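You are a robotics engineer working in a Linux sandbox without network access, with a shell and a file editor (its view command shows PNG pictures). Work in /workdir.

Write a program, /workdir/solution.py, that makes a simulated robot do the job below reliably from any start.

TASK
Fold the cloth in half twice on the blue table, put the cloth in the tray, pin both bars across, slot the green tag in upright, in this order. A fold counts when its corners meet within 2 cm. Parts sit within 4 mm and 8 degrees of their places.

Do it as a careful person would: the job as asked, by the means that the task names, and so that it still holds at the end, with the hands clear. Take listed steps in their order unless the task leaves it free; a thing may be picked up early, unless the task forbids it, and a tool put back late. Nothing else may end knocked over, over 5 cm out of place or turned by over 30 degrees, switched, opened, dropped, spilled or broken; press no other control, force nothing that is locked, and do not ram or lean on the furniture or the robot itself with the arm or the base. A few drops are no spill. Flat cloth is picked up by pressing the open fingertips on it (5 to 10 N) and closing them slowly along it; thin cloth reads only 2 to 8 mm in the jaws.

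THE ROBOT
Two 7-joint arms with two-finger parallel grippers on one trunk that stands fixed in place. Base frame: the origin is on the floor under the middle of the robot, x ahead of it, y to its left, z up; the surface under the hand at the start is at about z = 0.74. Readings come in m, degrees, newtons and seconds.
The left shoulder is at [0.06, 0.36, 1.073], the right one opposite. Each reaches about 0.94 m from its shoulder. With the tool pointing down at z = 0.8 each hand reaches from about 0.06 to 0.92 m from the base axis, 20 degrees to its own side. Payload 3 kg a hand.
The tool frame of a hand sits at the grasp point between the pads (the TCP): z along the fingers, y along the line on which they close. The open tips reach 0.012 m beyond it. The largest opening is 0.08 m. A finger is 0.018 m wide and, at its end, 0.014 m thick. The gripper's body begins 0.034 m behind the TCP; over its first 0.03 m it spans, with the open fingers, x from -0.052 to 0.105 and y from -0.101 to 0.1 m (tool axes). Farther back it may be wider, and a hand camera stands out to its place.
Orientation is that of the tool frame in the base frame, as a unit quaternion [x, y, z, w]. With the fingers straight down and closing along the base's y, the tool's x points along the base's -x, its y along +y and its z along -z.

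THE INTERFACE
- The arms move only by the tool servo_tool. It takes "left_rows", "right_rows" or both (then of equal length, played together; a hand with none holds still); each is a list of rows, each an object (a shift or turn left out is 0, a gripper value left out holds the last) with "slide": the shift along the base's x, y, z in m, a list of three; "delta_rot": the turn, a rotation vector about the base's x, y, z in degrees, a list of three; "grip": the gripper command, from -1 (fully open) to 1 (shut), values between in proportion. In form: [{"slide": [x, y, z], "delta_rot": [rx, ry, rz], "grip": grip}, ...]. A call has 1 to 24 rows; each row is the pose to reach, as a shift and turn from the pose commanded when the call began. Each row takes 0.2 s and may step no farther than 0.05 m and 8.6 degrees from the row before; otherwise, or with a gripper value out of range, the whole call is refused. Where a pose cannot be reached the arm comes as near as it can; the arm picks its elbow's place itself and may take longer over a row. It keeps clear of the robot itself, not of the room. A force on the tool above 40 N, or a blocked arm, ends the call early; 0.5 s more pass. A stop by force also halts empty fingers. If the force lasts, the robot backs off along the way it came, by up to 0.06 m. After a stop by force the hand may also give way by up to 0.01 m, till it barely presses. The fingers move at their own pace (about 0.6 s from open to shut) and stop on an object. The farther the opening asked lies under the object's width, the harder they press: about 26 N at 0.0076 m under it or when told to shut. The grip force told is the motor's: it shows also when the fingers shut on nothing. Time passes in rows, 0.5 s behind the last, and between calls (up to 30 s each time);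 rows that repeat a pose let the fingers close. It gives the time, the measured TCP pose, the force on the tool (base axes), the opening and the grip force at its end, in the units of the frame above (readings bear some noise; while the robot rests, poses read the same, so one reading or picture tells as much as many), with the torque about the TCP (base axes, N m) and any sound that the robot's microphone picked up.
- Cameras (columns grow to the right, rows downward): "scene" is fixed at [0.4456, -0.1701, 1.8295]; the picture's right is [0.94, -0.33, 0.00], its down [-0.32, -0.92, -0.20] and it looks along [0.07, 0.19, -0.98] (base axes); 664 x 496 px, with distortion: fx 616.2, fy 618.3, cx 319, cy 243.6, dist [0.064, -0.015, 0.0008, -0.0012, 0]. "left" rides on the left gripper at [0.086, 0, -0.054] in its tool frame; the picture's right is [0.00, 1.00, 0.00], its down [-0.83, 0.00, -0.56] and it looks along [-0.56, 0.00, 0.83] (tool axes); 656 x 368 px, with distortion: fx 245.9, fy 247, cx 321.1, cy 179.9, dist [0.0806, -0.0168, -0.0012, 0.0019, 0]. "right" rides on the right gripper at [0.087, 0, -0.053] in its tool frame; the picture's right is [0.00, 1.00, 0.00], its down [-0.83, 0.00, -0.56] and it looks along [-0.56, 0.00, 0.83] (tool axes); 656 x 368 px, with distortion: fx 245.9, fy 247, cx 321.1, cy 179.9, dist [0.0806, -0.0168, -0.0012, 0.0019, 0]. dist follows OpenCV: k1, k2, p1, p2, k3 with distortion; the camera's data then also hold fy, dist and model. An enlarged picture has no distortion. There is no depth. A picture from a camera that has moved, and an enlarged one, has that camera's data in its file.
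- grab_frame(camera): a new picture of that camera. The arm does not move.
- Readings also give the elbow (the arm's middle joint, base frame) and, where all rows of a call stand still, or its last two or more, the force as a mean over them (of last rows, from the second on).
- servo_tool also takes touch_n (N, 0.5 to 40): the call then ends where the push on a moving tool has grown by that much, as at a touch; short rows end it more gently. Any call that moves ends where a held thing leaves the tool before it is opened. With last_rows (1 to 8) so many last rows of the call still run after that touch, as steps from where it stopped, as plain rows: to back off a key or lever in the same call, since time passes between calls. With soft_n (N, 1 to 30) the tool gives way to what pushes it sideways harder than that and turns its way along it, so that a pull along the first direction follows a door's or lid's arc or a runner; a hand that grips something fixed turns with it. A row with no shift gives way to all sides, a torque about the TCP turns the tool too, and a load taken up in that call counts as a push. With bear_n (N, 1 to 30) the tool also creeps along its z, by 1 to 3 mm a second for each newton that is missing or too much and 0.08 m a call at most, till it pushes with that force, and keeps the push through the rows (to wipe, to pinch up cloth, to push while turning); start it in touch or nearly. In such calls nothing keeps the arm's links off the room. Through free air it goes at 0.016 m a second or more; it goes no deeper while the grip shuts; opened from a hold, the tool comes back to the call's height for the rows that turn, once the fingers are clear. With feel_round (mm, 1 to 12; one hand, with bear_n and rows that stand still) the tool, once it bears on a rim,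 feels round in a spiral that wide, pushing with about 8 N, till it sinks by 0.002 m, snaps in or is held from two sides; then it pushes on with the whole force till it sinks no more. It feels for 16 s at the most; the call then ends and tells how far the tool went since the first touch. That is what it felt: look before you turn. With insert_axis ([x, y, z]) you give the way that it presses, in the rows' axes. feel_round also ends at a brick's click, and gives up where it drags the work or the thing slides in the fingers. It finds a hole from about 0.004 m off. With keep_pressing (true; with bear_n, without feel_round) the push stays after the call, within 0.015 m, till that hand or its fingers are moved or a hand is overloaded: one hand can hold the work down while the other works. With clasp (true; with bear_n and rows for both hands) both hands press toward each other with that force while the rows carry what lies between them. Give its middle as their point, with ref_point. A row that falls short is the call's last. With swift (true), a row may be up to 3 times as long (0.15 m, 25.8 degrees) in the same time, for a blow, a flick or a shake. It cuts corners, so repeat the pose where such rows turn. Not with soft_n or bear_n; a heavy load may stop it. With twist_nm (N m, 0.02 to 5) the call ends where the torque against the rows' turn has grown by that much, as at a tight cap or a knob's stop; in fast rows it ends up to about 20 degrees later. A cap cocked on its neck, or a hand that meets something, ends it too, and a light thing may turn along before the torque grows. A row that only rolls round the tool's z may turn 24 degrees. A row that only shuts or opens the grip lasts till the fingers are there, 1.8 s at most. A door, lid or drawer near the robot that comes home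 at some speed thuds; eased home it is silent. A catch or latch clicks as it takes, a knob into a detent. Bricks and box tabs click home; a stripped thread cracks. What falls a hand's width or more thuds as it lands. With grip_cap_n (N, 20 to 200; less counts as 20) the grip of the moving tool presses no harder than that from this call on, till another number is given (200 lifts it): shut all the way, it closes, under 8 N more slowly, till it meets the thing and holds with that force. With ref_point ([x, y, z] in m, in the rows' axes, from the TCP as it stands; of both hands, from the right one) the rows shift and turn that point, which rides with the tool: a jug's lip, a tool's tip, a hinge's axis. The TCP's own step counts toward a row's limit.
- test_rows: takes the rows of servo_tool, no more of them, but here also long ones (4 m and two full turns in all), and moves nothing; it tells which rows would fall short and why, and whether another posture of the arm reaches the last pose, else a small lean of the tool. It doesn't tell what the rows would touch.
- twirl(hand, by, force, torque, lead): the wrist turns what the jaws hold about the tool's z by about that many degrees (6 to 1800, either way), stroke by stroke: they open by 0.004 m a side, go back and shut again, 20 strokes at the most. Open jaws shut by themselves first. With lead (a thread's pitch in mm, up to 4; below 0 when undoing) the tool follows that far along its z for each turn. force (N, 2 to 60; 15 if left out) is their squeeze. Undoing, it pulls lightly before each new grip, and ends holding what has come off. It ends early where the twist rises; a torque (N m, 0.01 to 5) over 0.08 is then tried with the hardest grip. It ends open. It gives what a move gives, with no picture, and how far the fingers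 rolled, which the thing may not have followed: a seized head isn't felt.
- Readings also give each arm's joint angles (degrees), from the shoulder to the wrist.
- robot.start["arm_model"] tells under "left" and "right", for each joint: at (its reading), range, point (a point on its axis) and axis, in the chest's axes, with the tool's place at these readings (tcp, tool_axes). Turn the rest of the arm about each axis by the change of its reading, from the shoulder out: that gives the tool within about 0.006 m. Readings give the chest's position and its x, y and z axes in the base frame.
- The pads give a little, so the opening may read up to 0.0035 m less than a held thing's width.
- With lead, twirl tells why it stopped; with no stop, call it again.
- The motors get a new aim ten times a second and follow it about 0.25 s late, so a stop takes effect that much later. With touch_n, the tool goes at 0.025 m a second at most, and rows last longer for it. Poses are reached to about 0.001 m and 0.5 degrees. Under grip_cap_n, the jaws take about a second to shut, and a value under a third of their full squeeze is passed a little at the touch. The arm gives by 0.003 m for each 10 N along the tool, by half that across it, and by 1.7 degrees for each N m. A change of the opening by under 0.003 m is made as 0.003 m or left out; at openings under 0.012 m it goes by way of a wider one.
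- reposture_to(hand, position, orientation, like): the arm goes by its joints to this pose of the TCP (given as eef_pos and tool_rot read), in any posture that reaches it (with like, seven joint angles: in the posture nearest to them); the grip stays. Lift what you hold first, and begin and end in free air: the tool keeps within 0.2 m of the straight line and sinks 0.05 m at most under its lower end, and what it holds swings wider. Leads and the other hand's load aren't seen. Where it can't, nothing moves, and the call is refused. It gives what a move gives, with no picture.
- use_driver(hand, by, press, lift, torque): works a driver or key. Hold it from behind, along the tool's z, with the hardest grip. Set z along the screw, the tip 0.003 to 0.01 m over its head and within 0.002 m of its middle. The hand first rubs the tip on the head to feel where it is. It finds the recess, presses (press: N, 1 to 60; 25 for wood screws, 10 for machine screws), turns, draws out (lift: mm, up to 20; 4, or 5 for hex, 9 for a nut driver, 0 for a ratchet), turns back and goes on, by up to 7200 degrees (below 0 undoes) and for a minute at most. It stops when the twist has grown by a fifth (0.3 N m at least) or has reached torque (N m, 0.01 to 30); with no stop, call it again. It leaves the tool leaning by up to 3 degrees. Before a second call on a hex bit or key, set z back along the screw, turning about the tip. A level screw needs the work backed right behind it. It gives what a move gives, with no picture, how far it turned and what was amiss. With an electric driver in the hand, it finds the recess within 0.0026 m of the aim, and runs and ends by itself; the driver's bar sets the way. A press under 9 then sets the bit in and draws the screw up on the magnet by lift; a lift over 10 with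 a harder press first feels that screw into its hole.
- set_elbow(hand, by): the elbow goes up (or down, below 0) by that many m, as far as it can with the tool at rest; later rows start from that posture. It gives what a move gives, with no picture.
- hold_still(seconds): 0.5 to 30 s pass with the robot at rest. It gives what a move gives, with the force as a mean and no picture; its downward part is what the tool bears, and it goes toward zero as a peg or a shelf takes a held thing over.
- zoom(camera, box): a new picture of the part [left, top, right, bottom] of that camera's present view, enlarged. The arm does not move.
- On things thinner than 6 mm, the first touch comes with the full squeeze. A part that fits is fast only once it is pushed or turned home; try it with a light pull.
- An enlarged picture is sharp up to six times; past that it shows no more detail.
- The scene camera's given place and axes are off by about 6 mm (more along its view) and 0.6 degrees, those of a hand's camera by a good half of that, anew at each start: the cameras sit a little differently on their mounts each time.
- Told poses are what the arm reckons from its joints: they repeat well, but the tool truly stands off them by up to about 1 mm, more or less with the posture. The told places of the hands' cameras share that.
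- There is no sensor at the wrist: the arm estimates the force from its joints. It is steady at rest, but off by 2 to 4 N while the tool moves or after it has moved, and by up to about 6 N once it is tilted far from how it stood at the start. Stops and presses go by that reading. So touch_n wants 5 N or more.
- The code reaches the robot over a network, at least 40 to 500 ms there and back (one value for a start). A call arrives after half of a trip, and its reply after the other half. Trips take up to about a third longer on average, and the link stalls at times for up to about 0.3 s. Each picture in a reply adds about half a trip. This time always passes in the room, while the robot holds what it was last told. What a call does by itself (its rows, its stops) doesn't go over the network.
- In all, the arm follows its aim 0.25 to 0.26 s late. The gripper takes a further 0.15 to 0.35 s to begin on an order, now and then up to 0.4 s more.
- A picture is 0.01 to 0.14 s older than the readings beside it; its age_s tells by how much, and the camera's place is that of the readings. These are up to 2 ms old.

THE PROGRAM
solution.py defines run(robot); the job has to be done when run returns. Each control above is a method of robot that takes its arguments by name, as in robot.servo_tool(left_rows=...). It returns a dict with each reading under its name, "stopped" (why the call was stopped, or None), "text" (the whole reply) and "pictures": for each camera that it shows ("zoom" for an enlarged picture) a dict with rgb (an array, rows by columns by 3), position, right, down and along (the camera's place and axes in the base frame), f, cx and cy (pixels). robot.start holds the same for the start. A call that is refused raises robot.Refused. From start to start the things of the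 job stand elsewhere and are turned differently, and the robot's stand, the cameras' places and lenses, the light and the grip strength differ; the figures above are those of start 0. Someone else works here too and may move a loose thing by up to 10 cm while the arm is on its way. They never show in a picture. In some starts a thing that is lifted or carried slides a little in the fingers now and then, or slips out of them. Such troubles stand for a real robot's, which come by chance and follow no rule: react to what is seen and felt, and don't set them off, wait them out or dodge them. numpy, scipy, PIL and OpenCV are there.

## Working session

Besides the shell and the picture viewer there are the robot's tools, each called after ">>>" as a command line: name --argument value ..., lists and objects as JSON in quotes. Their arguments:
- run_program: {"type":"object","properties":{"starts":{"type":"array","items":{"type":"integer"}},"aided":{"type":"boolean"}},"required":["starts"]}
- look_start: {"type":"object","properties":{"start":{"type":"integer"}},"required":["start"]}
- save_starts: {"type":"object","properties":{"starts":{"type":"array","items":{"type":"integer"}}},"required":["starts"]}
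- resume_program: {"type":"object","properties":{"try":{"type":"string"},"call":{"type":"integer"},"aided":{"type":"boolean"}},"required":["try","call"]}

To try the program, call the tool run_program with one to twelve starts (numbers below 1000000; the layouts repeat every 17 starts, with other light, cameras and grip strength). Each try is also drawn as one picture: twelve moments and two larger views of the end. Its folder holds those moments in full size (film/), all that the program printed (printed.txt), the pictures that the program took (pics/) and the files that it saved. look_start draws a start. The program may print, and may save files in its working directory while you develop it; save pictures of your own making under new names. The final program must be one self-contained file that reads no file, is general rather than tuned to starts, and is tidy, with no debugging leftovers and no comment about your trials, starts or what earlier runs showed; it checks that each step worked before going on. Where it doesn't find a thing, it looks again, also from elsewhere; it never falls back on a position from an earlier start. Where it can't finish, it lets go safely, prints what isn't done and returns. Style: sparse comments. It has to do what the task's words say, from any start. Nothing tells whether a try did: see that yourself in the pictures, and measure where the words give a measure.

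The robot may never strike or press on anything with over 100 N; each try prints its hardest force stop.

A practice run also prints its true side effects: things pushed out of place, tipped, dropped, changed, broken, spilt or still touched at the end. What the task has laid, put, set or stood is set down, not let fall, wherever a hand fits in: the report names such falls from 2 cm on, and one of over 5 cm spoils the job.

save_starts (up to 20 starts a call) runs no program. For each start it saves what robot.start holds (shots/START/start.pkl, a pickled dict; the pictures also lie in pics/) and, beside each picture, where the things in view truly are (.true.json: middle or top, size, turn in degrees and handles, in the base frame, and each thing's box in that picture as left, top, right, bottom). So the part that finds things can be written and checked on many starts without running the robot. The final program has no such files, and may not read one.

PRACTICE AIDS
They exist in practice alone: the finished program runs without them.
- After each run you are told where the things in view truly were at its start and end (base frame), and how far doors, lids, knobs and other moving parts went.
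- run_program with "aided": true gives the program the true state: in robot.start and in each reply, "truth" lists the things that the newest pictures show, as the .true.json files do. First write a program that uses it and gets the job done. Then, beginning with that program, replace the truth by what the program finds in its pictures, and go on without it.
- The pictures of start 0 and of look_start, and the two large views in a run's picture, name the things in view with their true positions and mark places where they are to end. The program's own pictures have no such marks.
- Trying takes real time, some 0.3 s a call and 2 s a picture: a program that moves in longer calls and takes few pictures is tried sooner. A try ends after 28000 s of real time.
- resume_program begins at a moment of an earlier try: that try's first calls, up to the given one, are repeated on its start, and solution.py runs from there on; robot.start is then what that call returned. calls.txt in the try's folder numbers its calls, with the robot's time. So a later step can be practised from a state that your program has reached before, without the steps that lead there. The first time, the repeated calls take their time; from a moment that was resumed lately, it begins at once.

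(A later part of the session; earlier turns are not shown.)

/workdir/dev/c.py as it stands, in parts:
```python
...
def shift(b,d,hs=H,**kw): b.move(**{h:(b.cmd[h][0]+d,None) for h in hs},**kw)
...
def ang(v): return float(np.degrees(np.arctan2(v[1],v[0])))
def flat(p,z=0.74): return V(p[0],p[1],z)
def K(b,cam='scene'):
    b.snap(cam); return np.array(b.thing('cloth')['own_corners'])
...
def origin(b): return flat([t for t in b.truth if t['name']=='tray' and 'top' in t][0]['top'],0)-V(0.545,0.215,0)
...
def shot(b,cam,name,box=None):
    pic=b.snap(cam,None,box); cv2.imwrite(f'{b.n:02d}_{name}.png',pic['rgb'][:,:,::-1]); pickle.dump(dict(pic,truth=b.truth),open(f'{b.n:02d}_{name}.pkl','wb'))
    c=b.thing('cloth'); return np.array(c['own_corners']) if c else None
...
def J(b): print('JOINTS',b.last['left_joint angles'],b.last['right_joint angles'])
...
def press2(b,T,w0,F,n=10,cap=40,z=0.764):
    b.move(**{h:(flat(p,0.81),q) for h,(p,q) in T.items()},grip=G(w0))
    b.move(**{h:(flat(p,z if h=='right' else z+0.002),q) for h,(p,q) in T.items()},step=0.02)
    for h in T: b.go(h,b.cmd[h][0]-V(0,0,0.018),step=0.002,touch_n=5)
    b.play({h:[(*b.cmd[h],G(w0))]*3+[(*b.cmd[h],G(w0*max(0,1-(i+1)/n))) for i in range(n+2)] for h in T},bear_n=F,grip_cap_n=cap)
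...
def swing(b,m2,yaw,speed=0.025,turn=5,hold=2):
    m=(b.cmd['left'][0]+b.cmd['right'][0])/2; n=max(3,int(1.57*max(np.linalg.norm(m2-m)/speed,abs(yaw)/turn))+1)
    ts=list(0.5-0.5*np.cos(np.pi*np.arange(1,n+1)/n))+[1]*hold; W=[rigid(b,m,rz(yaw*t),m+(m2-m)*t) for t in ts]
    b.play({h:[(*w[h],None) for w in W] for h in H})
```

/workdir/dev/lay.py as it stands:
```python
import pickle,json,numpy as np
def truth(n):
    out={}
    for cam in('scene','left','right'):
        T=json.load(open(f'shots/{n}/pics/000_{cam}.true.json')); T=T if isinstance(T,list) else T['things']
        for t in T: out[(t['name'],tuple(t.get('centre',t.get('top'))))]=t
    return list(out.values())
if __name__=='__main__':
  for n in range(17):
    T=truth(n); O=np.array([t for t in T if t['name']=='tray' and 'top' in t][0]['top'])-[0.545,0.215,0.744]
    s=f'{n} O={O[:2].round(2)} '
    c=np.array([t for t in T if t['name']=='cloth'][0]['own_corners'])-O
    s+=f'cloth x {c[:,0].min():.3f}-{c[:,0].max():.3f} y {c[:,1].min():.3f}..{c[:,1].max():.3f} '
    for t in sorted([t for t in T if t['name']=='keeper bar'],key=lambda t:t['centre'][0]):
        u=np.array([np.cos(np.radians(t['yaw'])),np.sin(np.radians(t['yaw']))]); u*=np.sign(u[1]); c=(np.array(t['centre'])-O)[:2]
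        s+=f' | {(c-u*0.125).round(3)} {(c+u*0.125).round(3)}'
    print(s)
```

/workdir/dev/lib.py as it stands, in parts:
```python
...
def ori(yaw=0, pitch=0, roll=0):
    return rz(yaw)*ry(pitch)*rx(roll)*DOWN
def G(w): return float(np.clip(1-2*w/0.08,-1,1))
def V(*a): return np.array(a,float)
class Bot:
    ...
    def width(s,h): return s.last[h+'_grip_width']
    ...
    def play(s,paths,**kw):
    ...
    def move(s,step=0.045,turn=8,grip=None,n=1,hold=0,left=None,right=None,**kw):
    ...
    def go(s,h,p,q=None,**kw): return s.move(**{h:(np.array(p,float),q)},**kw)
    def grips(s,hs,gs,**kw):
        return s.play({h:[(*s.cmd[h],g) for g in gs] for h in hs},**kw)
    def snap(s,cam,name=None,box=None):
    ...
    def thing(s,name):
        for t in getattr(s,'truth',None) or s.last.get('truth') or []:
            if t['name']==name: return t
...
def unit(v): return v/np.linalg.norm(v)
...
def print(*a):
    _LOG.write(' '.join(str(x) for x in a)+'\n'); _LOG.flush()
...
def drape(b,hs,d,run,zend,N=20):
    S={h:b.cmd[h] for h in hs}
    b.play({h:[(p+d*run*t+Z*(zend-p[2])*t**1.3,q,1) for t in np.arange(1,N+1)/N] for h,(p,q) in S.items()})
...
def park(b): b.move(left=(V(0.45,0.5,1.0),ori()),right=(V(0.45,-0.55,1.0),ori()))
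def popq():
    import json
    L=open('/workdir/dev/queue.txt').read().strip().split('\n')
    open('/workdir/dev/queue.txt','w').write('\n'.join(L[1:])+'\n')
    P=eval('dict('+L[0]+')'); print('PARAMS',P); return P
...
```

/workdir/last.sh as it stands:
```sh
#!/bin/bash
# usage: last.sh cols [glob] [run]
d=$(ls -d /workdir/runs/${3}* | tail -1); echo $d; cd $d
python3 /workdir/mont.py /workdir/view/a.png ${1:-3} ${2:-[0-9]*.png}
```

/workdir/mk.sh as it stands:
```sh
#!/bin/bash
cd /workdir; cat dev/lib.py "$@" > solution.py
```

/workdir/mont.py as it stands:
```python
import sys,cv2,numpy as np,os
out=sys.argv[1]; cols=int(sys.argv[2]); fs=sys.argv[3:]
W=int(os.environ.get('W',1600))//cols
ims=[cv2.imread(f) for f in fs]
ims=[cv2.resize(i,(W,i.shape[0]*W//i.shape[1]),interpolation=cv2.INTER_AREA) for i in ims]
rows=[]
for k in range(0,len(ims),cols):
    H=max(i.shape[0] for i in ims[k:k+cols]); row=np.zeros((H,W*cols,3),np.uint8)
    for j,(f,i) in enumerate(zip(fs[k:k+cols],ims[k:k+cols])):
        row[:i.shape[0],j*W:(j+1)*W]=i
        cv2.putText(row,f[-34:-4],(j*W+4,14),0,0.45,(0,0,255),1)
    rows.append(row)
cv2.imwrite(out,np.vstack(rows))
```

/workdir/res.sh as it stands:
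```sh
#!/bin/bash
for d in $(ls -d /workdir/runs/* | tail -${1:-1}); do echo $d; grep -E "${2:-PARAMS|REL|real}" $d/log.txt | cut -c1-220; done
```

```bash
cd /workdir; for i in 9 10 11 13 14 15; do echo "--- e$i"; cat dev/e$i.py | cut -c1-200; done; python3 dev/lay.py
```

```text
--- e9
def run(robot):
    b=Bot(robot); t0=time.time(); P=popq(); g=P.get
    b.snap('scene')
    c=np.array(b.thing('cloth')['own_corners']); c[:,2]=0.74
    l=c[[0,3]].mean(0); r=c[[1,2]].mean(0)
    ey=unit(l-r); ex=V(ey[1],-ey[0],0); yaw=np.degrees(np.arctan2(ex[1],ex[0]))
    h='right'; w0=g('w0',0.06); n=10; T0,T1=g('T0',-25),g('T1',55)
    p=r-ex*g('inset',0.05)+ey*g('e',0.014); q=ori(yaw+90,T0)
    b.move(right=(p+Z*0.08,q),left=(V(0.72,0.05,0.95),ori(-135,0)),grip=G(w0)); b.go(h,p+Z*0.028,step=0.02)
    b.go(h,b.cmd[h][0]-V(0,0,0.018),step=0.002,touch_n=5)
    b.grips([h],[G(w0)]*3+[G(w0*max(0,1-(i+1)/n)) for i in range(n+2)],bear_n=g('F',8),grip_cap_n=40)
    rel(b,'pinch',p,h)
    b.go(h,b.cmd[h][0]+Z*0.01); b.go(h,b.cmd[h][0]-ey*0.1,step=0.02)
    b.snap(h); k=np.array(b.thing('cloth')['own_corners']); l=k[[0,3]].mean(0); l[2]=0.74
    p0=b.cmd[h][0]; p1=l-ex*g('xe',0.035)-ey*g('short',0.025)+Z*g('zend',0.035); N=24
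    path=[(p0+(p1-p0)*(1-np.cos(np.pi*t))/2+Z*0.115*np.sin(np.pi*t),ori(yaw+90,T0+(T1-T0)*min(1,t*1.3)),1) for t in np.arange(1,N+1)/N]
    b.play({h:path[:12]}); rel(b,'mid',l,h); rel(b,'mid',l)
    b.play({h:path[12:]}); rel(b,'end',l,h); rel(b,'end',l)
    p0,q=b.cmd[h]
    b.play({h:[(p0+ey*0.004*i,q,G(w0*(i+1)/6)) for i in range(6)]})
    rel(b,'open',l)
    b.go(h,b.cmd[h][0]+Z*0.06+ey*0.04,step=0.02)
    b.go(h,l-ey*0.08+V(-0.03,0,0.14),ori(yaw+90,20))
    rel(b,'free',l,h)
    print('real',time.time()-t0)
--- e10
def bars(b):
    return sorted([t for t in b.truth if t['name']=='keeper bar'],key=lambda t:t['centre'][0])
def lay(b,g):
    b.snap('scene'); h='right'
    t=bars(b)[0]; u=V(np.cos(np.radians(t['yaw'])),np.sin(np.radians(t['yaw'])),0); u*=np.sign(u[1])
    c=np.array(b.thing('cloth')['own_corners']); c[:,2]=0.74
    l=c[[0,3]].mean(0); r=c[[1,2]].mean(0); m=(l+r)/2
    ey=unit(l-r); ex=V(ey[1],-ey[0],0); yaw=np.degrees(np.arctan2(ex[1],ex[0]))
    p=V(*t['centre'][:2],0.7545)-u*0.06; q=ori(np.degrees(np.arctan2(-u[1],-u[0])))
    b.go(h,p+Z*0.08,q,grip=G(0.05)); b.go(h,p,step=0.02); b.grips([h],[1],grip_cap_n=60)
    b.go(h,p+Z*0.04,step=0.02); e=m+ex*(0.012+0.185)+Z*0.0145
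    b.go(h,e+Z*0.04,ori(yaw)); b.go(h,e+Z*0.0005,step=0.01); b.grips([h],[G(0.05)]); b.go(h,e+Z*0.1)
    T={'left':(l-ey*0.03-ex*0.105+Z*0.0135,ori(yaw+90)),'right':(r+ey*0.03-ex*0.105+Z*0.0135,ori(yaw-90))}
    b.move(**{h:(p+Z*0.08,q) for h,(p,q) in T.items()},grip=G(0.05))
    b.move(**{h:(p+Z*0.001,q) for h,(p,q) in T.items()},step=0.015)
    b.grips(H,[G(0.05*(1-i/6)) for i in range(7)],grip_cap_n=40)
    rel(b,'tube',m)
    b.move(**{h:(b.cmd[h][0]+Z*0.16+ex*0.1,None) for h in H},step=0.012)
    shift(b,ex*0.19,step=0.02,hold=2)
    rel(b,'hang1',m)
    drape(b,H,-ex,0.15,0.762)
    rel(b,'end1',m)
    b.grips(H,[G(0.04)]*2); shift(b,Z*0.08,step=0.025)
    b.move(left=(V(0.45,0.2,0.95),ori(-90,0)),right=(e+Z*0.1,ori(yaw)))
    rel(b,'over',m,'right')
def rod(b,g):
    h='right'; b.snap(h)
    t=bars(b)[0]; print(t); u=V(np.cos(np.radians(t['yaw'])),np.sin(np.radians(t['yaw'])),0); u*=np.sign(u[0]); ey=V(-u[1],u[0],0)
    p=V(*t['centre'][:2],0.7545)+u*0.075; q=ori(np.degrees(np.arctan2(u[1],u[0])))
    b.go(h,p+Z*0.08,q,grip=G(0.05)); b.go(h,p,step=0.02); b.grips([h],[1],grip_cap_n=60)
    b.go(h,p+Z*g('lift',0.19),step=0.012); d=ey*g('d2',-1)
    b.go(h,b.cmd[h][0]-u*0.12-d*0.09,step=0.015,hold=3); o=b.cmd[h][0]*V(1,1,0)+Z*0.74-u*0.1
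    rel(b,'hang2',o,h); rel(b,'hang2',o)
    drape(b,[h],d,g('run',0.175),0.759,24)
    rel(b,'end2',o,h)
    b.go(h,b.cmd[h][0]+Z*0.016,step=0.01) if g('raise_') else None
    p=b.cmd[h][0]
    b.go(h,p+u*0.04,step=0.01)
    b.go(h,p+u*0.16+Z*0.03,step=0.01)
    rel(b,'out',o,h)
def run(robot):
    b=Bot(robot); t0=time.time(); P=popq(); g=P.get
    if not g('skip'): lay(b,g)
    rod(b,g)
    print('real',time.time()-t0)
--- e11
def bars(b):
    return sorted([t for t in b.truth if t['name']=='keeper bar'],key=lambda t:t['centre'][0])
def score(b,name,u,d):
    b.snap('right'); c=b.thing('cloth')
    if c is None: b.snap('left'); c=b.thing('cloth')
    k=np.array(c['own_corners']); g=max(np.linalg.norm(k[i]-k[j]) for i in range(4) for j in range(i))
    A=(k-k.mean(0))@np.array([u,-d,Z]).T*1000
    print('REL',name,A.round().astype(int).tolist(),'splay %.1f delta %.1f'%tuple(((A[0]+A[3]-A[1]-A[2])/2)[[0,2 if 'hang' in name else 1]]),'top',c['top_z'],'ctr',c['centre'],'maxgap %.0f'%(g*1000))
def run(robot):
    b=Bot(robot); t0=time.time(); P=popq(); g=P.get; ex=V(1,0,0); ey=V(0,1,0)
    m=(b.cmd['left'][0]+b.cmd['right'][0])/2; r=rz(g('dyaw',0))
    b.move(**{h:(m+r.apply(b.cmd[h][0]-m)+V(g('dx',0)-0.04,g('dy',0),-0.012),r*b.cmd[h][1]) for h in H},step=0.015,hold=2)
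    drape(b,H,-ex,0.115,0.762,16)
    b.grips(H,[G(0.04)]*2); shift(b,Z*0.08,step=0.025)
    b.snap('left'); t=bars(b)[0]; rel(b,'over',V(*t['centre'][:2],0.74))
    h='right'; u=ex; p=V(*t['centre'][:2],0.7545)+u*0.085; q=ori(t['yaw'])
    b.move(left=(V(0.5,0.42,1.0),ori(-20)),right=(p+Z*0.08,q),grip=G(0.05))
    b.go(h,p,step=0.02); b.grips([h],[1],grip_cap_n=60)
    b.go(h,p+Z*0.19,step=g('v',0.012))
    score(b,'hang',ex,-ey)
    u=-ey; d=-ex; q=ori(-90)
    b.go(h,V(0.64,-0.26,0.945),q,step=0.02,turn=5,hold=2)
    drape(b,[h],d,g('run',0.19),0.759,24)
    score(b,'table',u,d)
    b.go(h,b.cmd[h][0]+Z*0.19-d*0.15,step=0.012)
    score(b,'hang',u,d)
    b.go(h,b.cmd[h][0]+Z*0.06,step=0.02)
    b.go(h,V(0.635,0.215-0.135,1.0),step=0.02,hold=2); b.go(h,V(0.635,0.215-0.135,0.955),ori(-90,-9),step=0.015)
    drape(b,[h],d,0.175,0.7985,24)
    score(b,'tray',u,d)
    b.go(h,b.cmd[h][0]+(u+Z*0.158)*0.17,step=0.008)
    score(b,'out',u,d)
    b.go(h,V(0.5,-0.25,0.9),ori(-90)); b.scene('scene',[0.545,0.215,0.74],0.15)
    print('real',time.time()-t0)
--- e13
def press(b,h,p,q,w0,F,n=10,cap=200):
    b.go(h,flat(p,0.80),q,grip=G(w0)); b.go(h,flat(p,0.762),step=0.02)
    b.go(h,b.cmd[h][0]-V(0,0,0.014),step=0.002,touch_n=5)
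    b.play({h:[(*b.cmd[h],G(w0))]*3+[(*b.cmd[h],G(w0*max(0,1-(i+1)/n))) for i in range(n+2)]},bear_n=F,grip_cap_n=cap)
def run(robot):
    b=Bot(robot); P=popq(); g=P.get; h='right'
    k=K(b,'right'); m=flat(k.mean(0)); 
    p=m+EX*g('inset',0.05)+EY*g('dy',0)
    press(b,h,p,ori(0),g('w0',0.06),g('F',8),g('n',10),g('cap',40))
    k=shot(b,h,'pinch',[200,60,456,260]); pairs('pinch w=%.4f'%b.width(h),k,m)
    b.go(h,b.cmd[h][0]+Z*0.04,step=0.008)
    k=shot(b,h,'lift',[200,60,456,260]); pairs('lift w=%.4f'%b.width(h),k,m)
    b.go(h,b.cmd[h][0]+Z*0.14,step=0.012,hold=2)
    k=shot(b,h,'hang'); pairs('hang w=%.4f'%b.width(h),k,m)
--- e14
def run(robot):
    b=Bot(robot); b.move(right=(V(0.45,-0.28,0.9),ori(0)))
    repost(b,'left',V(0.6,0.05,0.95),-150,-10)
    for x,y in ((0.565,-0.235),(0.515,-0.135),(0.515,-0.035)):
      for yaw in (15,30,45):
        out=[]
        for pl,pr in ((0,0),(-10,0),(-20,0),(-5,-5),(-10,-10)):
            m=V(x,y,0); ss=[0.18,0.14,0.12,0.11,0.10,0.09,0.08,0.07,0.06]
            t=trows(b,[pair(m,yaw,0.2,pl,pr,0.85)]+[pair(m,yaw,s,pl,pr,0.755) for s in ss])
            import re
            r=[int(v) for v in re.findall(r'short: row (\d+)',t)]
            out.append(((pl,pr),('never' if min(r)<3 else ss[min(r)-3]) if r else 'all',re.findall(r'row \d+: ([^;]*)',t)[0][-9:] if r else ''))
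        print('REL',y,yaw,*out)
--- e15
def run(robot):
    b=Bot(robot); P=popq(); g=P.get
    k=K(b,'right'); m=flat(k.mean(0))+EY*g('dy',0)
    b.move(right=(V(0.42,-0.25,0.9),ori(0))); repost(b,'left',V(0.62,0.0,0.92),-170,-10)
    T={'right':(m+EX*g('r',0.002),ori(0,g('pr',0))),'left':(m+EX*g('l',0.108),ori(-180,g('pl',-10)))}
    press2(b,T,g('w0',0.05),g('F',8))
    k=shot(b,'right','pinch',[200,60,456,260]); shot(b,'left','pinch',[150,20,506,280]); pairs('pinch',k,m)
    shift(b,Z*0.18,step=0.012,hold=2)
    rep(b,'hang',EX,-EY); shot(b,'left','hang')
    swing(b,V(0.65,-0.12,0.935),90)
    rep(b,'hang',EY,EX)
    drape(b,H,-EX,0.19,0.762,22)
    rep(b,'end',EY,-EX)
    shift(b,-EX*0.03,step=0.006)
    rep(b,'drag',EY,-EX)
    b.grips(H,[G(0.035)]*2,grip_cap_n=200); shift(b,Z*0.06,step=0.02)
    rep(b,'free',EY,-EX)
0 O=[0. 0.] cloth x 0.395-0.656 y -0.311..0.058  | [ 0.712 -0.304] [ 0.694 -0.054] | [ 0.785 -0.289] [ 0.825 -0.043]
1 O=[0. 0.] cloth x 0.395-0.656 y -0.311..0.058  | [ 0.702 -0.3  ] [ 0.702 -0.05 ] | [ 0.825 -0.314] [ 0.777 -0.068]
2 O=[ 0.05 -0.1 ] cloth x 0.395-0.656 y -0.311..0.058  | [ 0.695 -0.273] [ 0.687 -0.023] | [ 0.801 -0.318] [ 0.757 -0.072]
3 O=[0.05 0.05] cloth x 0.359-0.641 y -0.337..0.048  | [ 0.74  -0.271] [ 0.732 -0.021] | [ 0.795 -0.226] [0.795 0.024]
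4 O=[0.  0.1] cloth x 0.380-0.657 y -0.324..0.058  | [ 0.701 -0.27 ] [ 0.709 -0.02 ] | [ 0.756 -0.289] [ 0.764 -0.039]
5 O=[0.  0.1] cloth x 0.395-0.656 y -0.311..0.058  | [ 0.702 -0.328] [ 0.706 -0.078] | [ 0.755 -0.321] [ 0.837 -0.085]
6 O=[0. 0.] cloth x 0.370-0.633 y -0.297..0.070  | [ 0.692 -0.286] [ 0.696 -0.036] | [ 0.806 -0.323] [ 0.824 -0.073]
7 O=[0.   0.05] cloth x 0.366-0.649 y -0.296..0.070  | [ 0.7   -0.323] [ 0.692 -0.073] | [ 0.823 -0.275] [ 0.819 -0.025]
8 O=[ 0.   -0.05] cloth x 0.367-0.640 y -0.324..0.055  | [ 0.718 -0.299] [ 0.762 -0.053] | [ 0.811 -0.297] [ 0.803 -0.047]
9 O=[0.05 0.  ] cloth x 0.374-0.649 y -0.323..0.057  | [ 0.717 -0.304] [ 0.703 -0.054] | [ 0.826 -0.222] [0.826 0.028]
10 O=[0.05 0.05] cloth x 0.374-0.653 y -0.306..0.058  | [ 0.693 -0.328] [ 0.685 -0.078] | [ 0.795 -0.181] [0.803 0.069]
11 O=[0.05 0.05] cloth x 0.358-0.625 y -0.337..0.026  | [ 0.686 -0.261] [ 0.708 -0.011] | [ 0.833 -0.346] [ 0.833 -0.096]
12 O=[0.   0.05] cloth x 0.380-0.657 y -0.323..0.039  | [ 0.686 -0.324] [ 0.712 -0.076] | [ 0.802 -0.193] [0.806 0.057]
13 O=[0. 0.] cloth x 0.375-0.637 y -0.339..0.031  | [ 0.688 -0.323] [ 0.706 -0.073] | [ 0.744 -0.284] [ 0.752 -0.034]
14 O=[0. 0.] cloth x 0.395-0.656 y -0.311..0.058  | [ 0.715 -0.28 ] [ 0.711 -0.03 ] | [ 0.838 -0.226] [0.794 0.02 ]
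15 O=[0. 0.] cloth x 0.380-0.641 y -0.294..0.075  | [ 0.77  -0.307] [ 0.748 -0.057] | [ 0.831 -0.331] [ 0.817 -0.081]
16 O=[0.  0.1] cloth x 0.395-0.656 y -0.311..0.058  | [ 0.689 -0.302] [ 0.703 -0.052] | [ 0.806 -0.361] [ 0.832 -0.113]
```

```bash
cd /workdir; cat > dev/e17.py <<'EOF'
def rep2(b,name,u,d,cam='right',box=None,hang=False):
    k=shot(b,cam,name,box) if cam!='scene' else None
    if k is None: k=K(b,'scene')
    g=max(np.linalg.norm(k[i]-k[j]) for i in range(4) for j in range(i))
    A=(k-k.mean(0))@np.array([u,-d,Z]).T*1000; L=A[:,1] if not hang else -A[:,2]; C=A[:,0]
    f=lambda v,s: float(np.dot(v,s))/2
    print('REL',name,A.round().astype(int).tolist(),'splay %.0f a %.0f t %.0f | delta %.0f e %.0f s %.0f'%(f(C,[1,1,-1,-1]),f(C,[1,-1,-1,1]),f(C,[1,-1,1,-1]),f(L,[1,1,-1,-1]),f(L,[1,-1,-1,1]),f(L,[1,-1,1,-1])),'ctr',(k.mean(0)*1000).round(),'top',b.thing('cloth')['top_z'],'w',b.width('left'),b.width('right'),'GAP %.0f'%(g*1000))
    return k
def firstr(b,g,O):
    k=K(b); c=k*V(1,1,0)+Z*0.74
    N=(c[0]+c[1])/2; F=(c[2]+c[3])/2; ex=unit(F-N); ey=V(-ex[1],ex[0],0); yaw=ang(ex)
    T={'left':(N+ex*g('in',0.03)+ey*g('yn',0),ori(yaw,5)),'right':(F-ex*g('in',0.03)+ey*g('yf',0),ori(yaw+180,-5))}
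    b.move(right=(O+V(0.65,-0.3,0.95),ori(150)),left=(O+V(0.42,0.1,0.95),ori(0)))
    b.move(**{h:(p+Z*0.15,q) for h,(p,q) in T.items()},grip=G(0.04)); J(b)
    b.move(**{h:(p+Z*0.022,q) for h,(p,q) in T.items()},step=0.03)
    for h in T: b.go(h,b.cmd[h][0]-V(0,0,0.014),step=0.002,touch_n=5)
    b.play({h:[(*b.cmd[h],G(0.04))]*3+[(*b.cmd[h],G(0.04*max(0,1-(i+1)/8))) for i in range(10)] for h in T},bear_n=5,grip_cap_n=40)
    shot(b,'left','pinch',[200,60,456,260]); shot(b,'right','pinch',[200,60,456,260])
    shift(b,Z*0.185,step=0.012)
    swing(b,O+V(0.52,-0.245,0.94),-yaw,speed=0.02,turn=3); J(b)
    k=shot(b,'left','hang1'); print('REL hang1 N',((k[0]-k[1])*1000).round(),'F',((k[3]-k[2])*1000).round())
    drape(b,H,EY,g('run1',0.2),0.76)
    b.grips(H,[G(0.04)]*2); shift(b,Z*0.1,step=0.025); J(b)
    k=shot(b,'left','fold1'); print('REL fold1',(k*1000).round().tolist(),'N',((k[0]-k[1])*1000).round(),'F',((k[3]-k[2])*1000).round()); return k
def secondr(b,g,O):
    k=K(b,'right'); m=flat(k.mean(0)); v=unit(flat(k[2]+k[3]-k[1]-k[0],0)); u=V(-v[1],v[0],0); yaw=ang(v); m=m+v*g('dy',0)
    T={'right':(m+u*g('r',0.002),ori(yaw+90,g('pr',0))),'left':(m+u*g('l',0.158),ori(yaw-90,g('pl',0)))}
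    press2(b,T,g('w0',0.05),g('F',8),cap=g('cap',40)); J(b)
    shot(b,'right','pinch',[200,60,456,260]); shot(b,'left','pinch',[150,20,506,280])
    shift(b,Z*0.135,step=0.012,hold=2)
    rep2(b,'hang',u,-v,hang=True); shot(b,'left','hang')
    swing(b,O+V(0.62,-0.13,0.89),-yaw)
    drape(b,H,-EX,g('run2',0.14),0.762,18)
    rep2(b,'end',EY,-EX,'scene')
    shift(b,-EX*0.03,step=0.006)
    b.grips(H,[G(0.035)]*2,grip_cap_n=200); shift(b,Z*0.06,step=0.02)
    rep2(b,'free',EY,-EX); shot(b,'left','free'); J(b)
def run(robot):
    b=Bot(robot); P=popq(); g=P.get; O=V(0,0,0)
    if g('full'):
        park(b); b.snap('scene'); O=origin(b)
        k=firstr(b,g,O); m=flat(k.mean(0),0.88)
        b.move(left=(m+V(-0.05,0.28,0),ori(-45)),right=(m+V(0.08,-0.05,0),ori(135)))
        b.move(left=(m+EY*0.2,ori(-90)),right=(m-EY*0.02,ori(90)))
        shot(b,'right','over')
    secondr(b,g,O)
EOF
./mk.sh dev/c.py dev/e17.py; echo "full=1" > dev/queue.txt
```

```text
(no output)
```

>>> run_program --starts '[0]' --aided true

```text
start 0: the program ran to its end; ended at 78 s after 40 calls; force stops 0; side effects: none; picture: runs/034_start0/film.png
truly, at the start (base frame, m): cloth middle [0.53, -0.129, 0.741], its own corners [[0.395, 0.058, 0.741], [0.396, -0.302, 0.742], [0.656, -0.311, 0.741], [0.655, 0.049, 0.741]], 100% lying open; blue table top [0.649, 0.315, 0.74], turned -90.0 degrees; tray top [0.545, 0.215, 0.744], turned -90.0 degrees; keeper bar middle [0.703, -0.179, 0.748], turned -86.0 degrees; keeper bar middle [0.805, -0.166, 0.748], turned -99.0 degrees; green tag middle [0.705, 0.03, 0.78], turned -90.0 degrees; tray middle [0.539, 0.215, 0.767], turned -90.0 degrees; leaflet middle [0.843, 0.325, 0.873], turned -90.0 degrees; swatch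 pad middle [0.6, 0.415, 0.752], turned -180.0 degrees; binding roll middle [0.46, 0.415, 0.756], turned 90.0 degrees; red tag middle [0.765, 0.03, 0.78], turned -90.0 degrees; brown mailer right inner wall middle [0.52, 0.514, 0.741], turned to 0.0 degrees (shut 90.0, open 0.0); brown mailer right wall top middle [0.52, 0.545, 0.741], turned to 0.0 degrees (shut 90.0, open 0.0); brown mailer right back ear middle [0.612, 0.582, 0.741], turned to 0.0 degrees (shut 90.0, open 0.0); brown mailer right outer wall middle [0.52, 0.578, 0.741], turned to 0.0 degrees (shut 90.0, open 0.0)
truly, at the end (base frame, m): cloth middle [0.517, -0.178, 0.749], its own corners [[0.557, -0.017, 0.741], [0.479, -0.246, 0.741], [0.582, -0.266, 0.741], [0.564, -0.039, 0.742]], 37% lying open; blue table top [0.649, 0.315, 0.74], turned -90.0 degrees; tray top [0.546, 0.219, 0.744], turned -91.0 degrees; keeper bar middle [0.703, -0.179, 0.748], turned -86.0 degrees; keeper bar middle [0.805, -0.166, 0.748], turned -99.0 degrees; green tag middle [0.705, 0.03, 0.78], turned -90.0 degrees; tray middle [0.54, 0.219, 0.767], turned -91.0 degrees; red tag middle [0.765, 0.03, 0.78], turned -90.0 degrees; label roll middle [0.89, -0.055, 0.76], turned 90.0 degrees; label roll middle [0.89, -0.205, 0.76], turned 90.0 degrees
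truly, parts that move: brown mailer right inner wall turns from 90 (shut) to 0 (open) degrees: 0 at the start, 0 to 0 on the way, 0 at the end; brown mailer right wall top turns from 90 (shut) to 0 (open) degrees: 0 at the start, 0 to 0 on the way, 0 at the end; brown mailer right back ear turns from 90 (shut) to 0 (open) degrees: 0 at the start, 0 to 0 on the way, 0 at the end; brown mailer right outer wall turns from 90 (shut) to 0 (open) degrees: 0 at the start, 0 to 0 on the way, 0 at the end; brown mailer back wall turns from 90 (shut) to 0 (open) degrees: -0 at the start, -0 to -0 on the way, -0 at the end; brown mailer right lid wing turns from 90 (shut) to 0 (open) degrees: 0 at the start, 0 to 0 on the way, 0 at the end; brown mailer right front ear turns from 90 (shut) to 0 (open) degrees: -0 at the start, -0 to -0 on the way, -0 at the end; brown mailer front wall turns from 90 (shut) to 0 (open) degrees: 0 at the start, 0 to 0 on the way, 0 at the end
```

```bash
cd /workdir; ./res.sh 1 'REL|JOINTS|>>'; ./last.sh 4
```

```text
/workdir/runs/034_start0
   >> ['left hand out of reach, approached as far as the arm can: row 5 (row 5: the arm would meet the other arm; short by 0.012 m and 0.0 degrees)']
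JOINTS [23.4, 19.7, 26.6, 121.2, -8.1, 44.1, 53.3] [-34.6, 43.1, 60.7, 109.2, -42.1, 59.0, -127.8]
   >> ['left hand out of reach, approached as far as the arm can: row 4 (row 4: the arm would meet the other arm; short by 0.015 m and 0.0 degrees)']
   >> ['left hand out of reach, approached as far as the arm can: row 3 (row 3: the arm would meet the other arm; short by 0.011 m and 0.0 degrees)']
JOINTS [42.1, 20.1, 11.1, 112.0, -0.7, 51.2, 51.2] [-42.5, 48.0, 72.2, 109.1, -47.2, 67.0, -128.9]
REL hang1 N [ -4. 360.  -1.] F [ -5. 348.   0.]
JOINTS [29.2, 9.0, 8.3, 143.0, 2.1, 31.7, 33.8] [-8.9, 62.2, 60.4, 86.2, -52.4, 68.0, -116.8]
REL fold1 [[397.0, 58.0, 741.0], [401.0, -302.0, 742.0], [662.0, -302.0, 741.0], [657.0, 46.0, 741.0]] N [ -4. 360.  -1.] F [ -5. 348.   0.]
JOINTS [24.0, 37.3, 9.6, 118.9, -14.0, 24.6, -46.9] [-19.8, 44.3, 41.5, 124.4, -57.6, 33.6, -23.5]
REL hang [[151, -9, 9], [-152, -68, -9], [-128, 74, -10], [129, 3, 9]] splay -1 a 280 t 24 | delta -0 e -19 s 1 ctr [531. -86. 751.] top 0.886 w 0.0025 0.0023 GAP 310
REL end [[119, 18, 0], [-101, -76, 0], [-114, 33, 0], [96, 24, 1]] splay 18 a 215 t 5 | delta -57 e 42 s 51 ctr [ 569. -141.  741.] top 0.786 w 0.0025 0.0023 GAP 239
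REL free [[125, 12, 0], [-104, -66, 0], [-124, 36, 0], [103, 18, 1]] splay 21 a 228 t 1 | delta -55 e 30 s 48 ctr [ 546. -142.  741.] top 0.783 w 0.0355 0.0352 GAP 250
JOINTS [31.0, 27.9, 14.8, 123.1, -13.5, 30.7, -33.9] [-44.4, 23.2, 57.0, 148.9, -48.9, 26.4, -33.9]
/workdir/runs/034_start0
```

View /workdir/view/a.png

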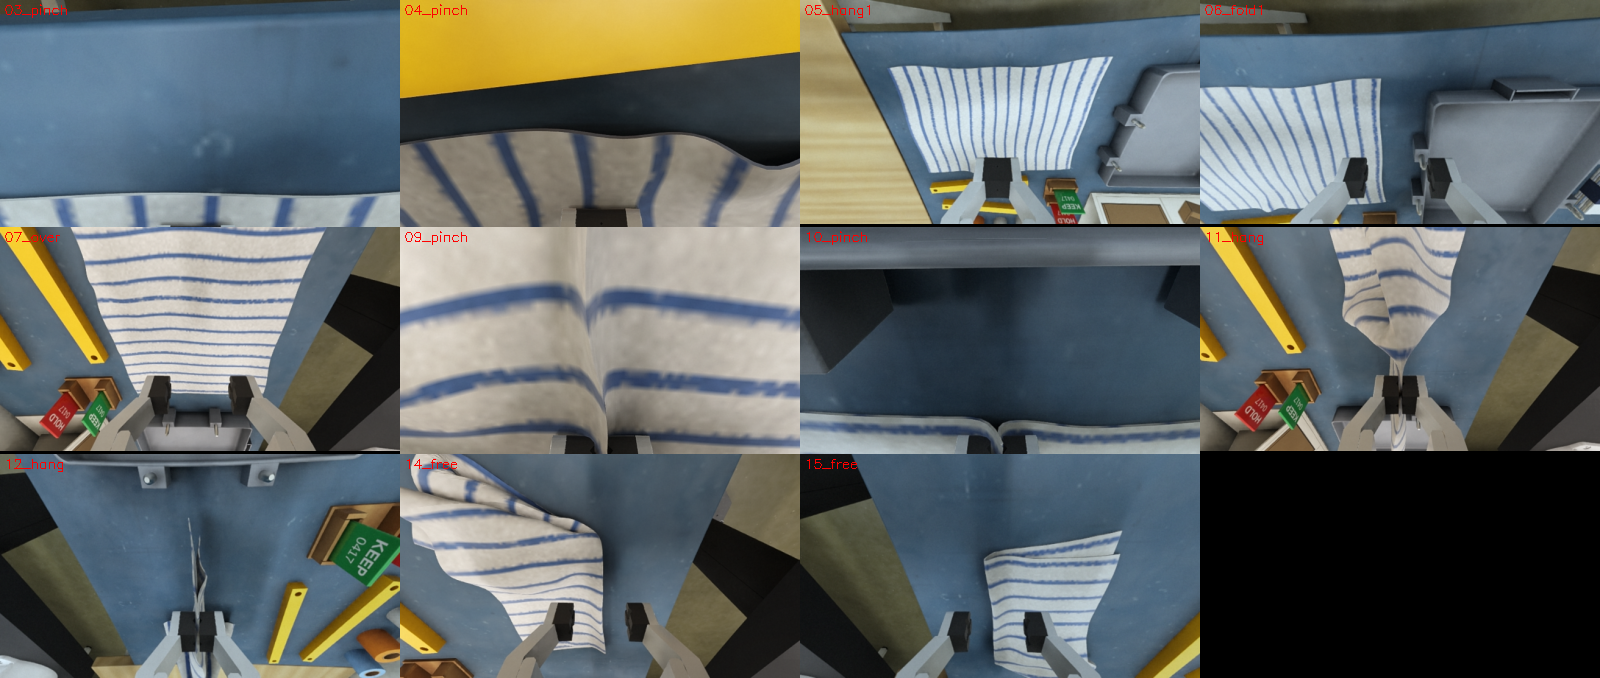

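```bash
cd /workdir; head -24 runs/034_start0/log.txt | cut -c1-330
```

```text
PARAMS {'full': 1}
t=2.3 l p=[0.4498 0.5    1.0003] c=[0.45 0.5  1.  ] F=[ 0.9 -0.4 -0.4] w=0.08 gf=0.2 | r p=[ 0.4495 -0.5507  0.9997] c=[ 0.45 -0.55  1.  ] F=[-1.6 -1.4  1.2] w=0.08 gf=0.0 
t=7.5 l p=[0.4203 0.0994 0.9497] c=[0.42 0.1  0.95] F=[ 1.4 -0.2  0.1] w=0.08 gf=0.1 | r p=[ 0.65   -0.2998  0.9491] c=[ 0.65 -0.3   0.95] F=[-2.1 -1.3 -2.9] w=0.08 gf=0.1 
t=11.0 l p=[ 0.4244 -0.0746  0.903 ] c=[ 0.4244 -0.0746  0.903 ] F=[ 0.6 -0.1 -1.4] w=0.0401 gf=0.1 | r p=[ 0.6296 -0.1576  0.8996] c=[ 0.6296 -0.1576  0.8996] F=[-1.2 -1.  -0.4] w=0.0401 gf=0.0 
   >> ['left hand out of reach, approached as far as the arm can: row 5 (row 5: the arm would meet the other arm; short by 0.012 m and 0.0 degrees)']
JOINTS [23.4, 19.7, 26.6, 121.2, -8.1, 44.1, 53.3] [-34.6, 43.1, 60.7, 109.2, -42.1, 59.0, -127.8]
t=12.5 l p=[ 0.4247 -0.1088  0.8051] c=[ 0.4247 -0.1088  0.8051] F=[ 0.7  1.  -1.1] w=0.0401 gf=0.2 | r p=[ 0.6265 -0.1361  0.7901] c=[ 0.6265 -0.1361  0.7901] F=[-1.5 -0.4  1.3] w=0.0401 gf=0.0 
   >> ['left hand out of reach, approached as far as the arm can: row 4 (row 4: the arm would meet the other arm; short by 0.015 m and 0.0 degrees)']
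t=15.1 l p=[ 0.4251 -0.1085  0.7907] c=[ 0.4247 -0.1088  0.7911] F=[0.9 1.3 1.2] w=0.0401 gf=0.1 
t=17.5 r p=[ 0.6259 -0.1362  0.7761] c=[ 0.6265 -0.1361  0.7761] F=[-3.1 -0.7  0.5] w=0.0401 gf=0.1 
t=22.9 l p=[ 0.4225 -0.1086  0.7544] c=[ 0.4225 -0.1086  0.7544] F=[-0.1  0.9  3.6] w=0.0 gf=20.2 | r p=[ 0.6246 -0.1358  0.7528] c=[ 0.6246 -0.1358  0.7528] F=[-1.9 -1.   5.2] w=0.0 gf=20.3 
t=27.5 l p=[ 0.4218 -0.1085  0.9373] c=[ 0.4225 -0.1086  0.9394] F=[ 2.1 -0.1 -0.2] w=0.0 gf=20.6 | r p=[ 0.6243 -0.1365  0.935 ] c=[ 0.6246 -0.1358  0.9378] F=[-3.3  0.6 -0.4] w=0.0 gf=20.1 
t=28.9 l p=[ 0.4211 -0.1234  0.9371] c=[ 0.4211 -0.1234  0.9371] F=[0.7 0.5 0.1] w=0.0 gf=20.3 | r p=[ 0.6227 -0.1604  0.9353] c=[ 0.6227 -0.1604  0.9353] F=[-0.9  1.3 -0.2] w=0.0 gf=20.4 
   >> ['left hand out of reach, approached as far as the arm can: row 3 (row 3: the arm would meet the other arm; short by 0.011 m and 0.0 degrees)']
JOINTS [42.1, 20.1, 11.1, 112.0, -0.7, 51.2, 51.2] [-42.5, 48.0, 72.2, 109.1, -47.2, 67.0, -128.9]
REL hang1 N [ -4. 360.  -1.] F [ -5. 348.   0.]
t=33.9 l p=[0.4214 0.0765 0.7607] c=[0.4211 0.0766 0.76  ] F=[-0.3 -0.4 -0.6] w=0.0 gf=19.9 | r p=[0.6231 0.0398 0.7607] c=[0.6227 0.0396 0.76  ] F=[-1.5 -0.4  0.3] w=0.0 gf=20.1 
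t=35.6 l p=[0.4214 0.0759 0.7611] c=[0.4211 0.0766 0.76  ] F=[-2.  -2.7  2.1] w=0.0395 gf=0.0 | r p=[0.6232 0.0393 0.7604] c=[0.6227 0.0396 0.76  ] F=[-1.  -0.4 -0.4] w=0.0401 gf=0.0 
t=37.2 l p=[0.4214 0.0771 0.8603] c=[0.4211 0.0766 0.86  ] F=[ 0.6  0.3 -0.8] w=0.0401 gf=0.1 | r p=[0.623  0.0388 0.8605] c=[0.6227 0.0396 0.86  ] F=[-2.6 -0.6 -0.1] w=0.0401 gf=0.1 
JOINTS [29.2, 9.0, 8.3, 143.0, 2.1, 31.7, 33.8] [-8.9, 62.2, 60.4, 86.2, -52.4, 68.0, -116.8]
REL fold1 [[397.0, 58.0, 741.0], [401.0, -302.0, 742.0], [662.0, -302.0, 741.0], [657.0, 46.0, 741.0]] N [ -4. 360.  -1.] F [ -5. 348.   0.]
t=39.5 l p=[0.4801 0.1548 0.8808] c=[0.4793 0.155  0.88  ] F=[0.  0.1 1.3] w=0.0401 gf=0.0 | r p=[ 0.6094 -0.1757  0.8804] c=[ 0.6092 -0.175   0.88  ] F=[-0.7 -0.4 -0.8] w=0.0401 gf=0.1 
t=41.5 l p=[0.5296 0.0751 0.8807] c=[0.5292 0.075  0.88  ] F=[ 0.3 -0.5 -1.6] w=0.0401 gf=0.1 | r p=[ 0.5299 -0.1454  0.8806] c=[ 0.5292 -0.145   0.88  ] F=[-0.4  0.4 -1.4] w=0.0401 gf=0.0 
t=43.8 l p=[0.5335 0.0335 0.8105] c=[0.5329 0.033  0.81  ] F=[ 0.3 -0.4 -1. ] w=0.05 gf=0.0 | r p=[ 0.5295 -0.1233  0.8097] c=[ 0.5293 -0.123   0.81  ] F=[-1.8 -0.2 -0.7] w=0.05 gf=0.1 
```

View /workdir/runs/034_start0/film.png

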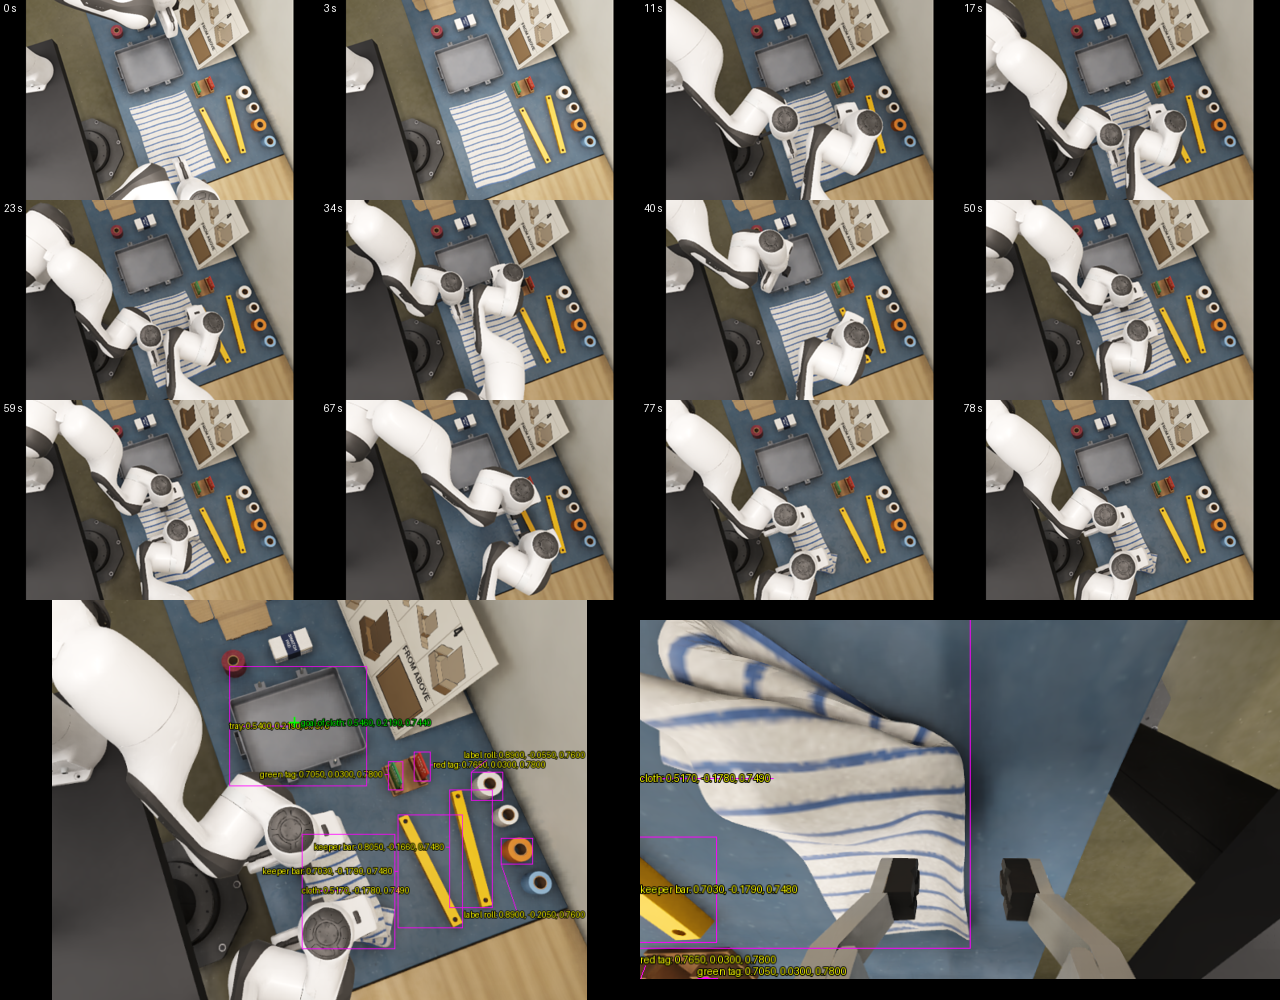

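```bash
cd /workdir; python3 - <<'EOF'
s=open('dev/e17.py').read()
a=s.index("    T={'left':(N+ex"); b_=s.index("    b.move(**{h:(p+Z*0.15")
s=s[:a]+"""    T={'right':(N+ex*g('in',0.03)+ey*g('yn',0),ori(yaw,-5)),'left':(F-ex*g('in',0.03)+ey*g('yf',0),ori(yaw-180,-5))}
    b.move(left=(O+V(0.62,0.05,0.95),ori(-150)),right=(O+V(0.42,-0.25,0.95),ori(0)))
"""+s[b_:]
s=s.replace("swing(b,O+V(0.52,-0.245,0.94),-yaw","swing(b,O+V(0.50,-0.05,0.94),-yaw").replace("drape(b,H,EY,g('run1',0.2),0.76)","drape(b,H,-EY,g('run1',0.2),0.76)")
s=s.replace("b.move(left=(m+V(-0.05,0.28,0),ori(-45)),right=(m+V(0.08,-0.05,0),ori(135)))","b.move(left=(m+V(0.08,0.05,0),ori(-135)),right=(m+V(-0.05,-0.2,0),ori(45)))")
s=s.replace("b.move(left=(m+EY*0.2,ori(-90)),right=(m-EY*0.02,ori(90)))","b.move(left=(m+EY*0.0,ori(-90)),right=(m-EY*0.2,ori(90)))")
s=s.replace("T={'right':(m+u*g('r',0.002),ori(yaw+90,g('pr',0))),'left':(m+u*g('l',0.158),ori(yaw-90,g('pl',0)))}","T={'left':(m-u*g('r',0.002),ori(yaw-90,g('pr',0))),'right':(m-u*g('l',0.158),ori(yaw+90,g('pl',0)))}")
s=s.replace("rep2(b,'hang',u,-v,hang=True); shot(b,'left','hang')","rep2(b,'hang',-u,-v,'left',hang=True); shot(b,'right','hang')")
s=s.replace("rep2(b,'end',EY,-EX,'scene')","rep2(b,'end',-EY,-EX,'scene')").replace("rep2(b,'free',EY,-EX); shot(b,'left','free')","rep2(b,'free',-EY,-EX,'left'); shot(b,'right','free')")
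open('dev/e17.py','w').write(s)
EOF
./mk.sh dev/c.py dev/e17.py; echo "full=1" > dev/queue.txt
```

```text
(no output)
```

>>> run_program --starts '[0]' --aided true

```text
start 0: the program ran to its end; ended at 79 s after 40 calls; force stops 0; side effects: none; picture: runs/035_start0/film.png
truly, at the start (base frame, m): cloth middle [0.53, -0.129, 0.741], its own corners [[0.395, 0.058, 0.741], [0.396, -0.302, 0.742], [0.656, -0.311, 0.741], [0.655, 0.049, 0.741]], 100% lying open; blue table top [0.649, 0.315, 0.74], turned -90.0 degrees; tray top [0.545, 0.215, 0.744], turned -90.0 degrees; keeper bar middle [0.703, -0.179, 0.748], turned -86.0 degrees; keeper bar middle [0.805, -0.166, 0.748], turned -99.0 degrees; green tag middle [0.705, 0.03, 0.78], turned -90.0 degrees; tray middle [0.539, 0.215, 0.767], turned -90.0 degrees; leaflet middle [0.843, 0.325, 0.873], turned -90.0 degrees; swatch pad middle [0.6, 0.415, 0.752], turned -180.0 degrees; binding roll middle [0.46, 0.415, 0.756], turned 90.0 degrees; red tag middle [0.765, 0.03, 0.78], turned -90.0 degrees; brown mailer right inner wall middle [0.52, 0.514, 0.741], turned to 0.0 degrees (shut 90.0, open 0.0); brown mailer right wall top middle [0.52, 0.545, 0.741], turned to 0.0 degrees (shut 90.0, open 0.0); brown mailer right back ear middle [0.612, 0.582, 0.741], turned to 0.0 degrees (shut 90.0, open 0.0); brown mailer right outer wall middle [0.52, 0.578, 0.741], turned to 0.0 degrees (shut 90.0, open 0.0)
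truly, at the end (base frame, m): cloth middle [0.492, -0.135, 0.748], its own corners [[0.53, -0.04, 0.741], [0.56, -0.071, 0.741], [0.563, -0.057, 0.741], [0.556, -0.046, 0.741]], 26% lying open; blue table top [0.649, 0.315, 0.74], turned -90.0 degrees; tray top [0.545, 0.215, 0.744], turned -90.0 degrees; keeper bar middle [0.703, -0.179, 0.748], turned -86.0 degrees; keeper bar middle [0.805, -0.166, 0.748], turned -99.0 degrees; green tag middle [0.705, 0.03, 0.78], turned -90.0 degrees; tray middle [0.539, 0.215, 0.767], turned -90.0 degrees; red tag middle [0.765, 0.03, 0.78], turned -90.0 degrees; label roll middle [0.89, -0.055, 0.76], turned 90.0 degrees; label roll middle [0.89, -0.205, 0.76], turned 90.0 degrees
truly, parts that move: brown mailer right inner wall turns from 90 (shut) to 0 (open) degrees: 0 at the start, 0 to 0 on the way, 0 at the end; brown mailer right wall top turns from 90 (shut) to 0 (open) degrees: 0 at the start, 0 to 0 on the way, 0 at the end; brown mailer right back ear turns from 90 (shut) to 0 (open) degrees: 0 at the start, 0 to 0 on the way, 0 at the end; brown mailer right outer wall turns from 90 (shut) to 0 (open) degrees: 0 at the start, 0 to 0 on the way, 0 at the end; brown mailer back wall turns from 90 (shut) to 0 (open) degrees: -0 at the start, -0 to -0 on the way, -0 at the end; brown mailer right lid wing turns from 90 (shut) to 0 (open) degrees: 0 at the start, 0 to 0 on the way, 0 at the end; brown mailer right front ear turns from 90 (shut) to 0 (open) degrees: -0 at the start, -0 to -0 on the way, -0 at the end; brown mailer front wall turns from 90 (shut) to 0 (open) degrees: 0 at the start, 0 to 0 on the way, 0 at the end
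```

```bash
cd /workdir; ./res.sh 1 'REL|JOINTS|>>'; ./last.sh 4
```

```text
/workdir/runs/035_start0
JOINTS [28.8, 52.2, 17.8, 67.0, -11.7, 66.6, -136.6] [10.3, -0.6, 22.9, 152.3, -6.0, 24.4, 40.5]
JOINTS [20.9, 33.9, 19.0, 91.6, -8.4, 60.1, -138.7] [14.6, -4.4, 28.7, 146.3, -2.5, 34.2, 45.2]
REL hang1 N [-15.   5.  -3.] F [-13.  12.  -3.]
   >> ['left hand out of reach, approached as far as the arm can: row 18 (row 18: the arm is stretched; short by 0.015 m and 0.0 degrees)']
JOINTS [39.9, 68.0, 16.6, 37.5, -11.8, 78.8, -130.9] [1.1, -10.2, 22.5, 165.5, 5.9, 19.5, 17.9]
REL fold1 [[361.0, -84.0, 741.0], [376.0, -95.0, 741.0], [636.0, -94.0, 741.0], [621.0, -79.0, 741.0]] N [-15.  11.   0.] F [-15.  15.   0.]
JOINTS [42.9, 42.7, 2.8, 106.6, -3.0, 30.5, -41.7] [7.2, 26.3, 5.2, 142.4, -10.2, 11.9, -68.5]
REL hang [[-11, -4, -5], [6, -4, -3], [10, -1, -6], [-6, 9, 12]] splay -5 a -16 t -1 | delta 7 e -8 s 10 ctr [494. -89. 764.] top 0.889 w 0.0047 0.0023 GAP 26
REL end [[-13, -6, -2], [16, -5, -2], [6, 0, -2], [-10, 11, 7]] splay 4 a -22 t -7 | delta -12 e 5 s -6 ctr [564. -52. 743.] top 0.767 w 0.0042 0.0025 GAP 32
REL free [[-13, -22, 0], [18, 8, 0], [4, 11, 0], [-7, 4, 0]] splay 4 a -21 t -10 | delta -14 e -18 s -12 ctr [552. -53. 741.] top 0.774 w 0.0352 0.0353 GAP 43
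JOINTS [36.9, 27.3, 9.2, 123.6, -7.7, 29.6, -38.0] [6.9, 11.0, 12.8, 152.4, -7.9, 17.2, -62.8]
/workdir/runs/035_start0
```

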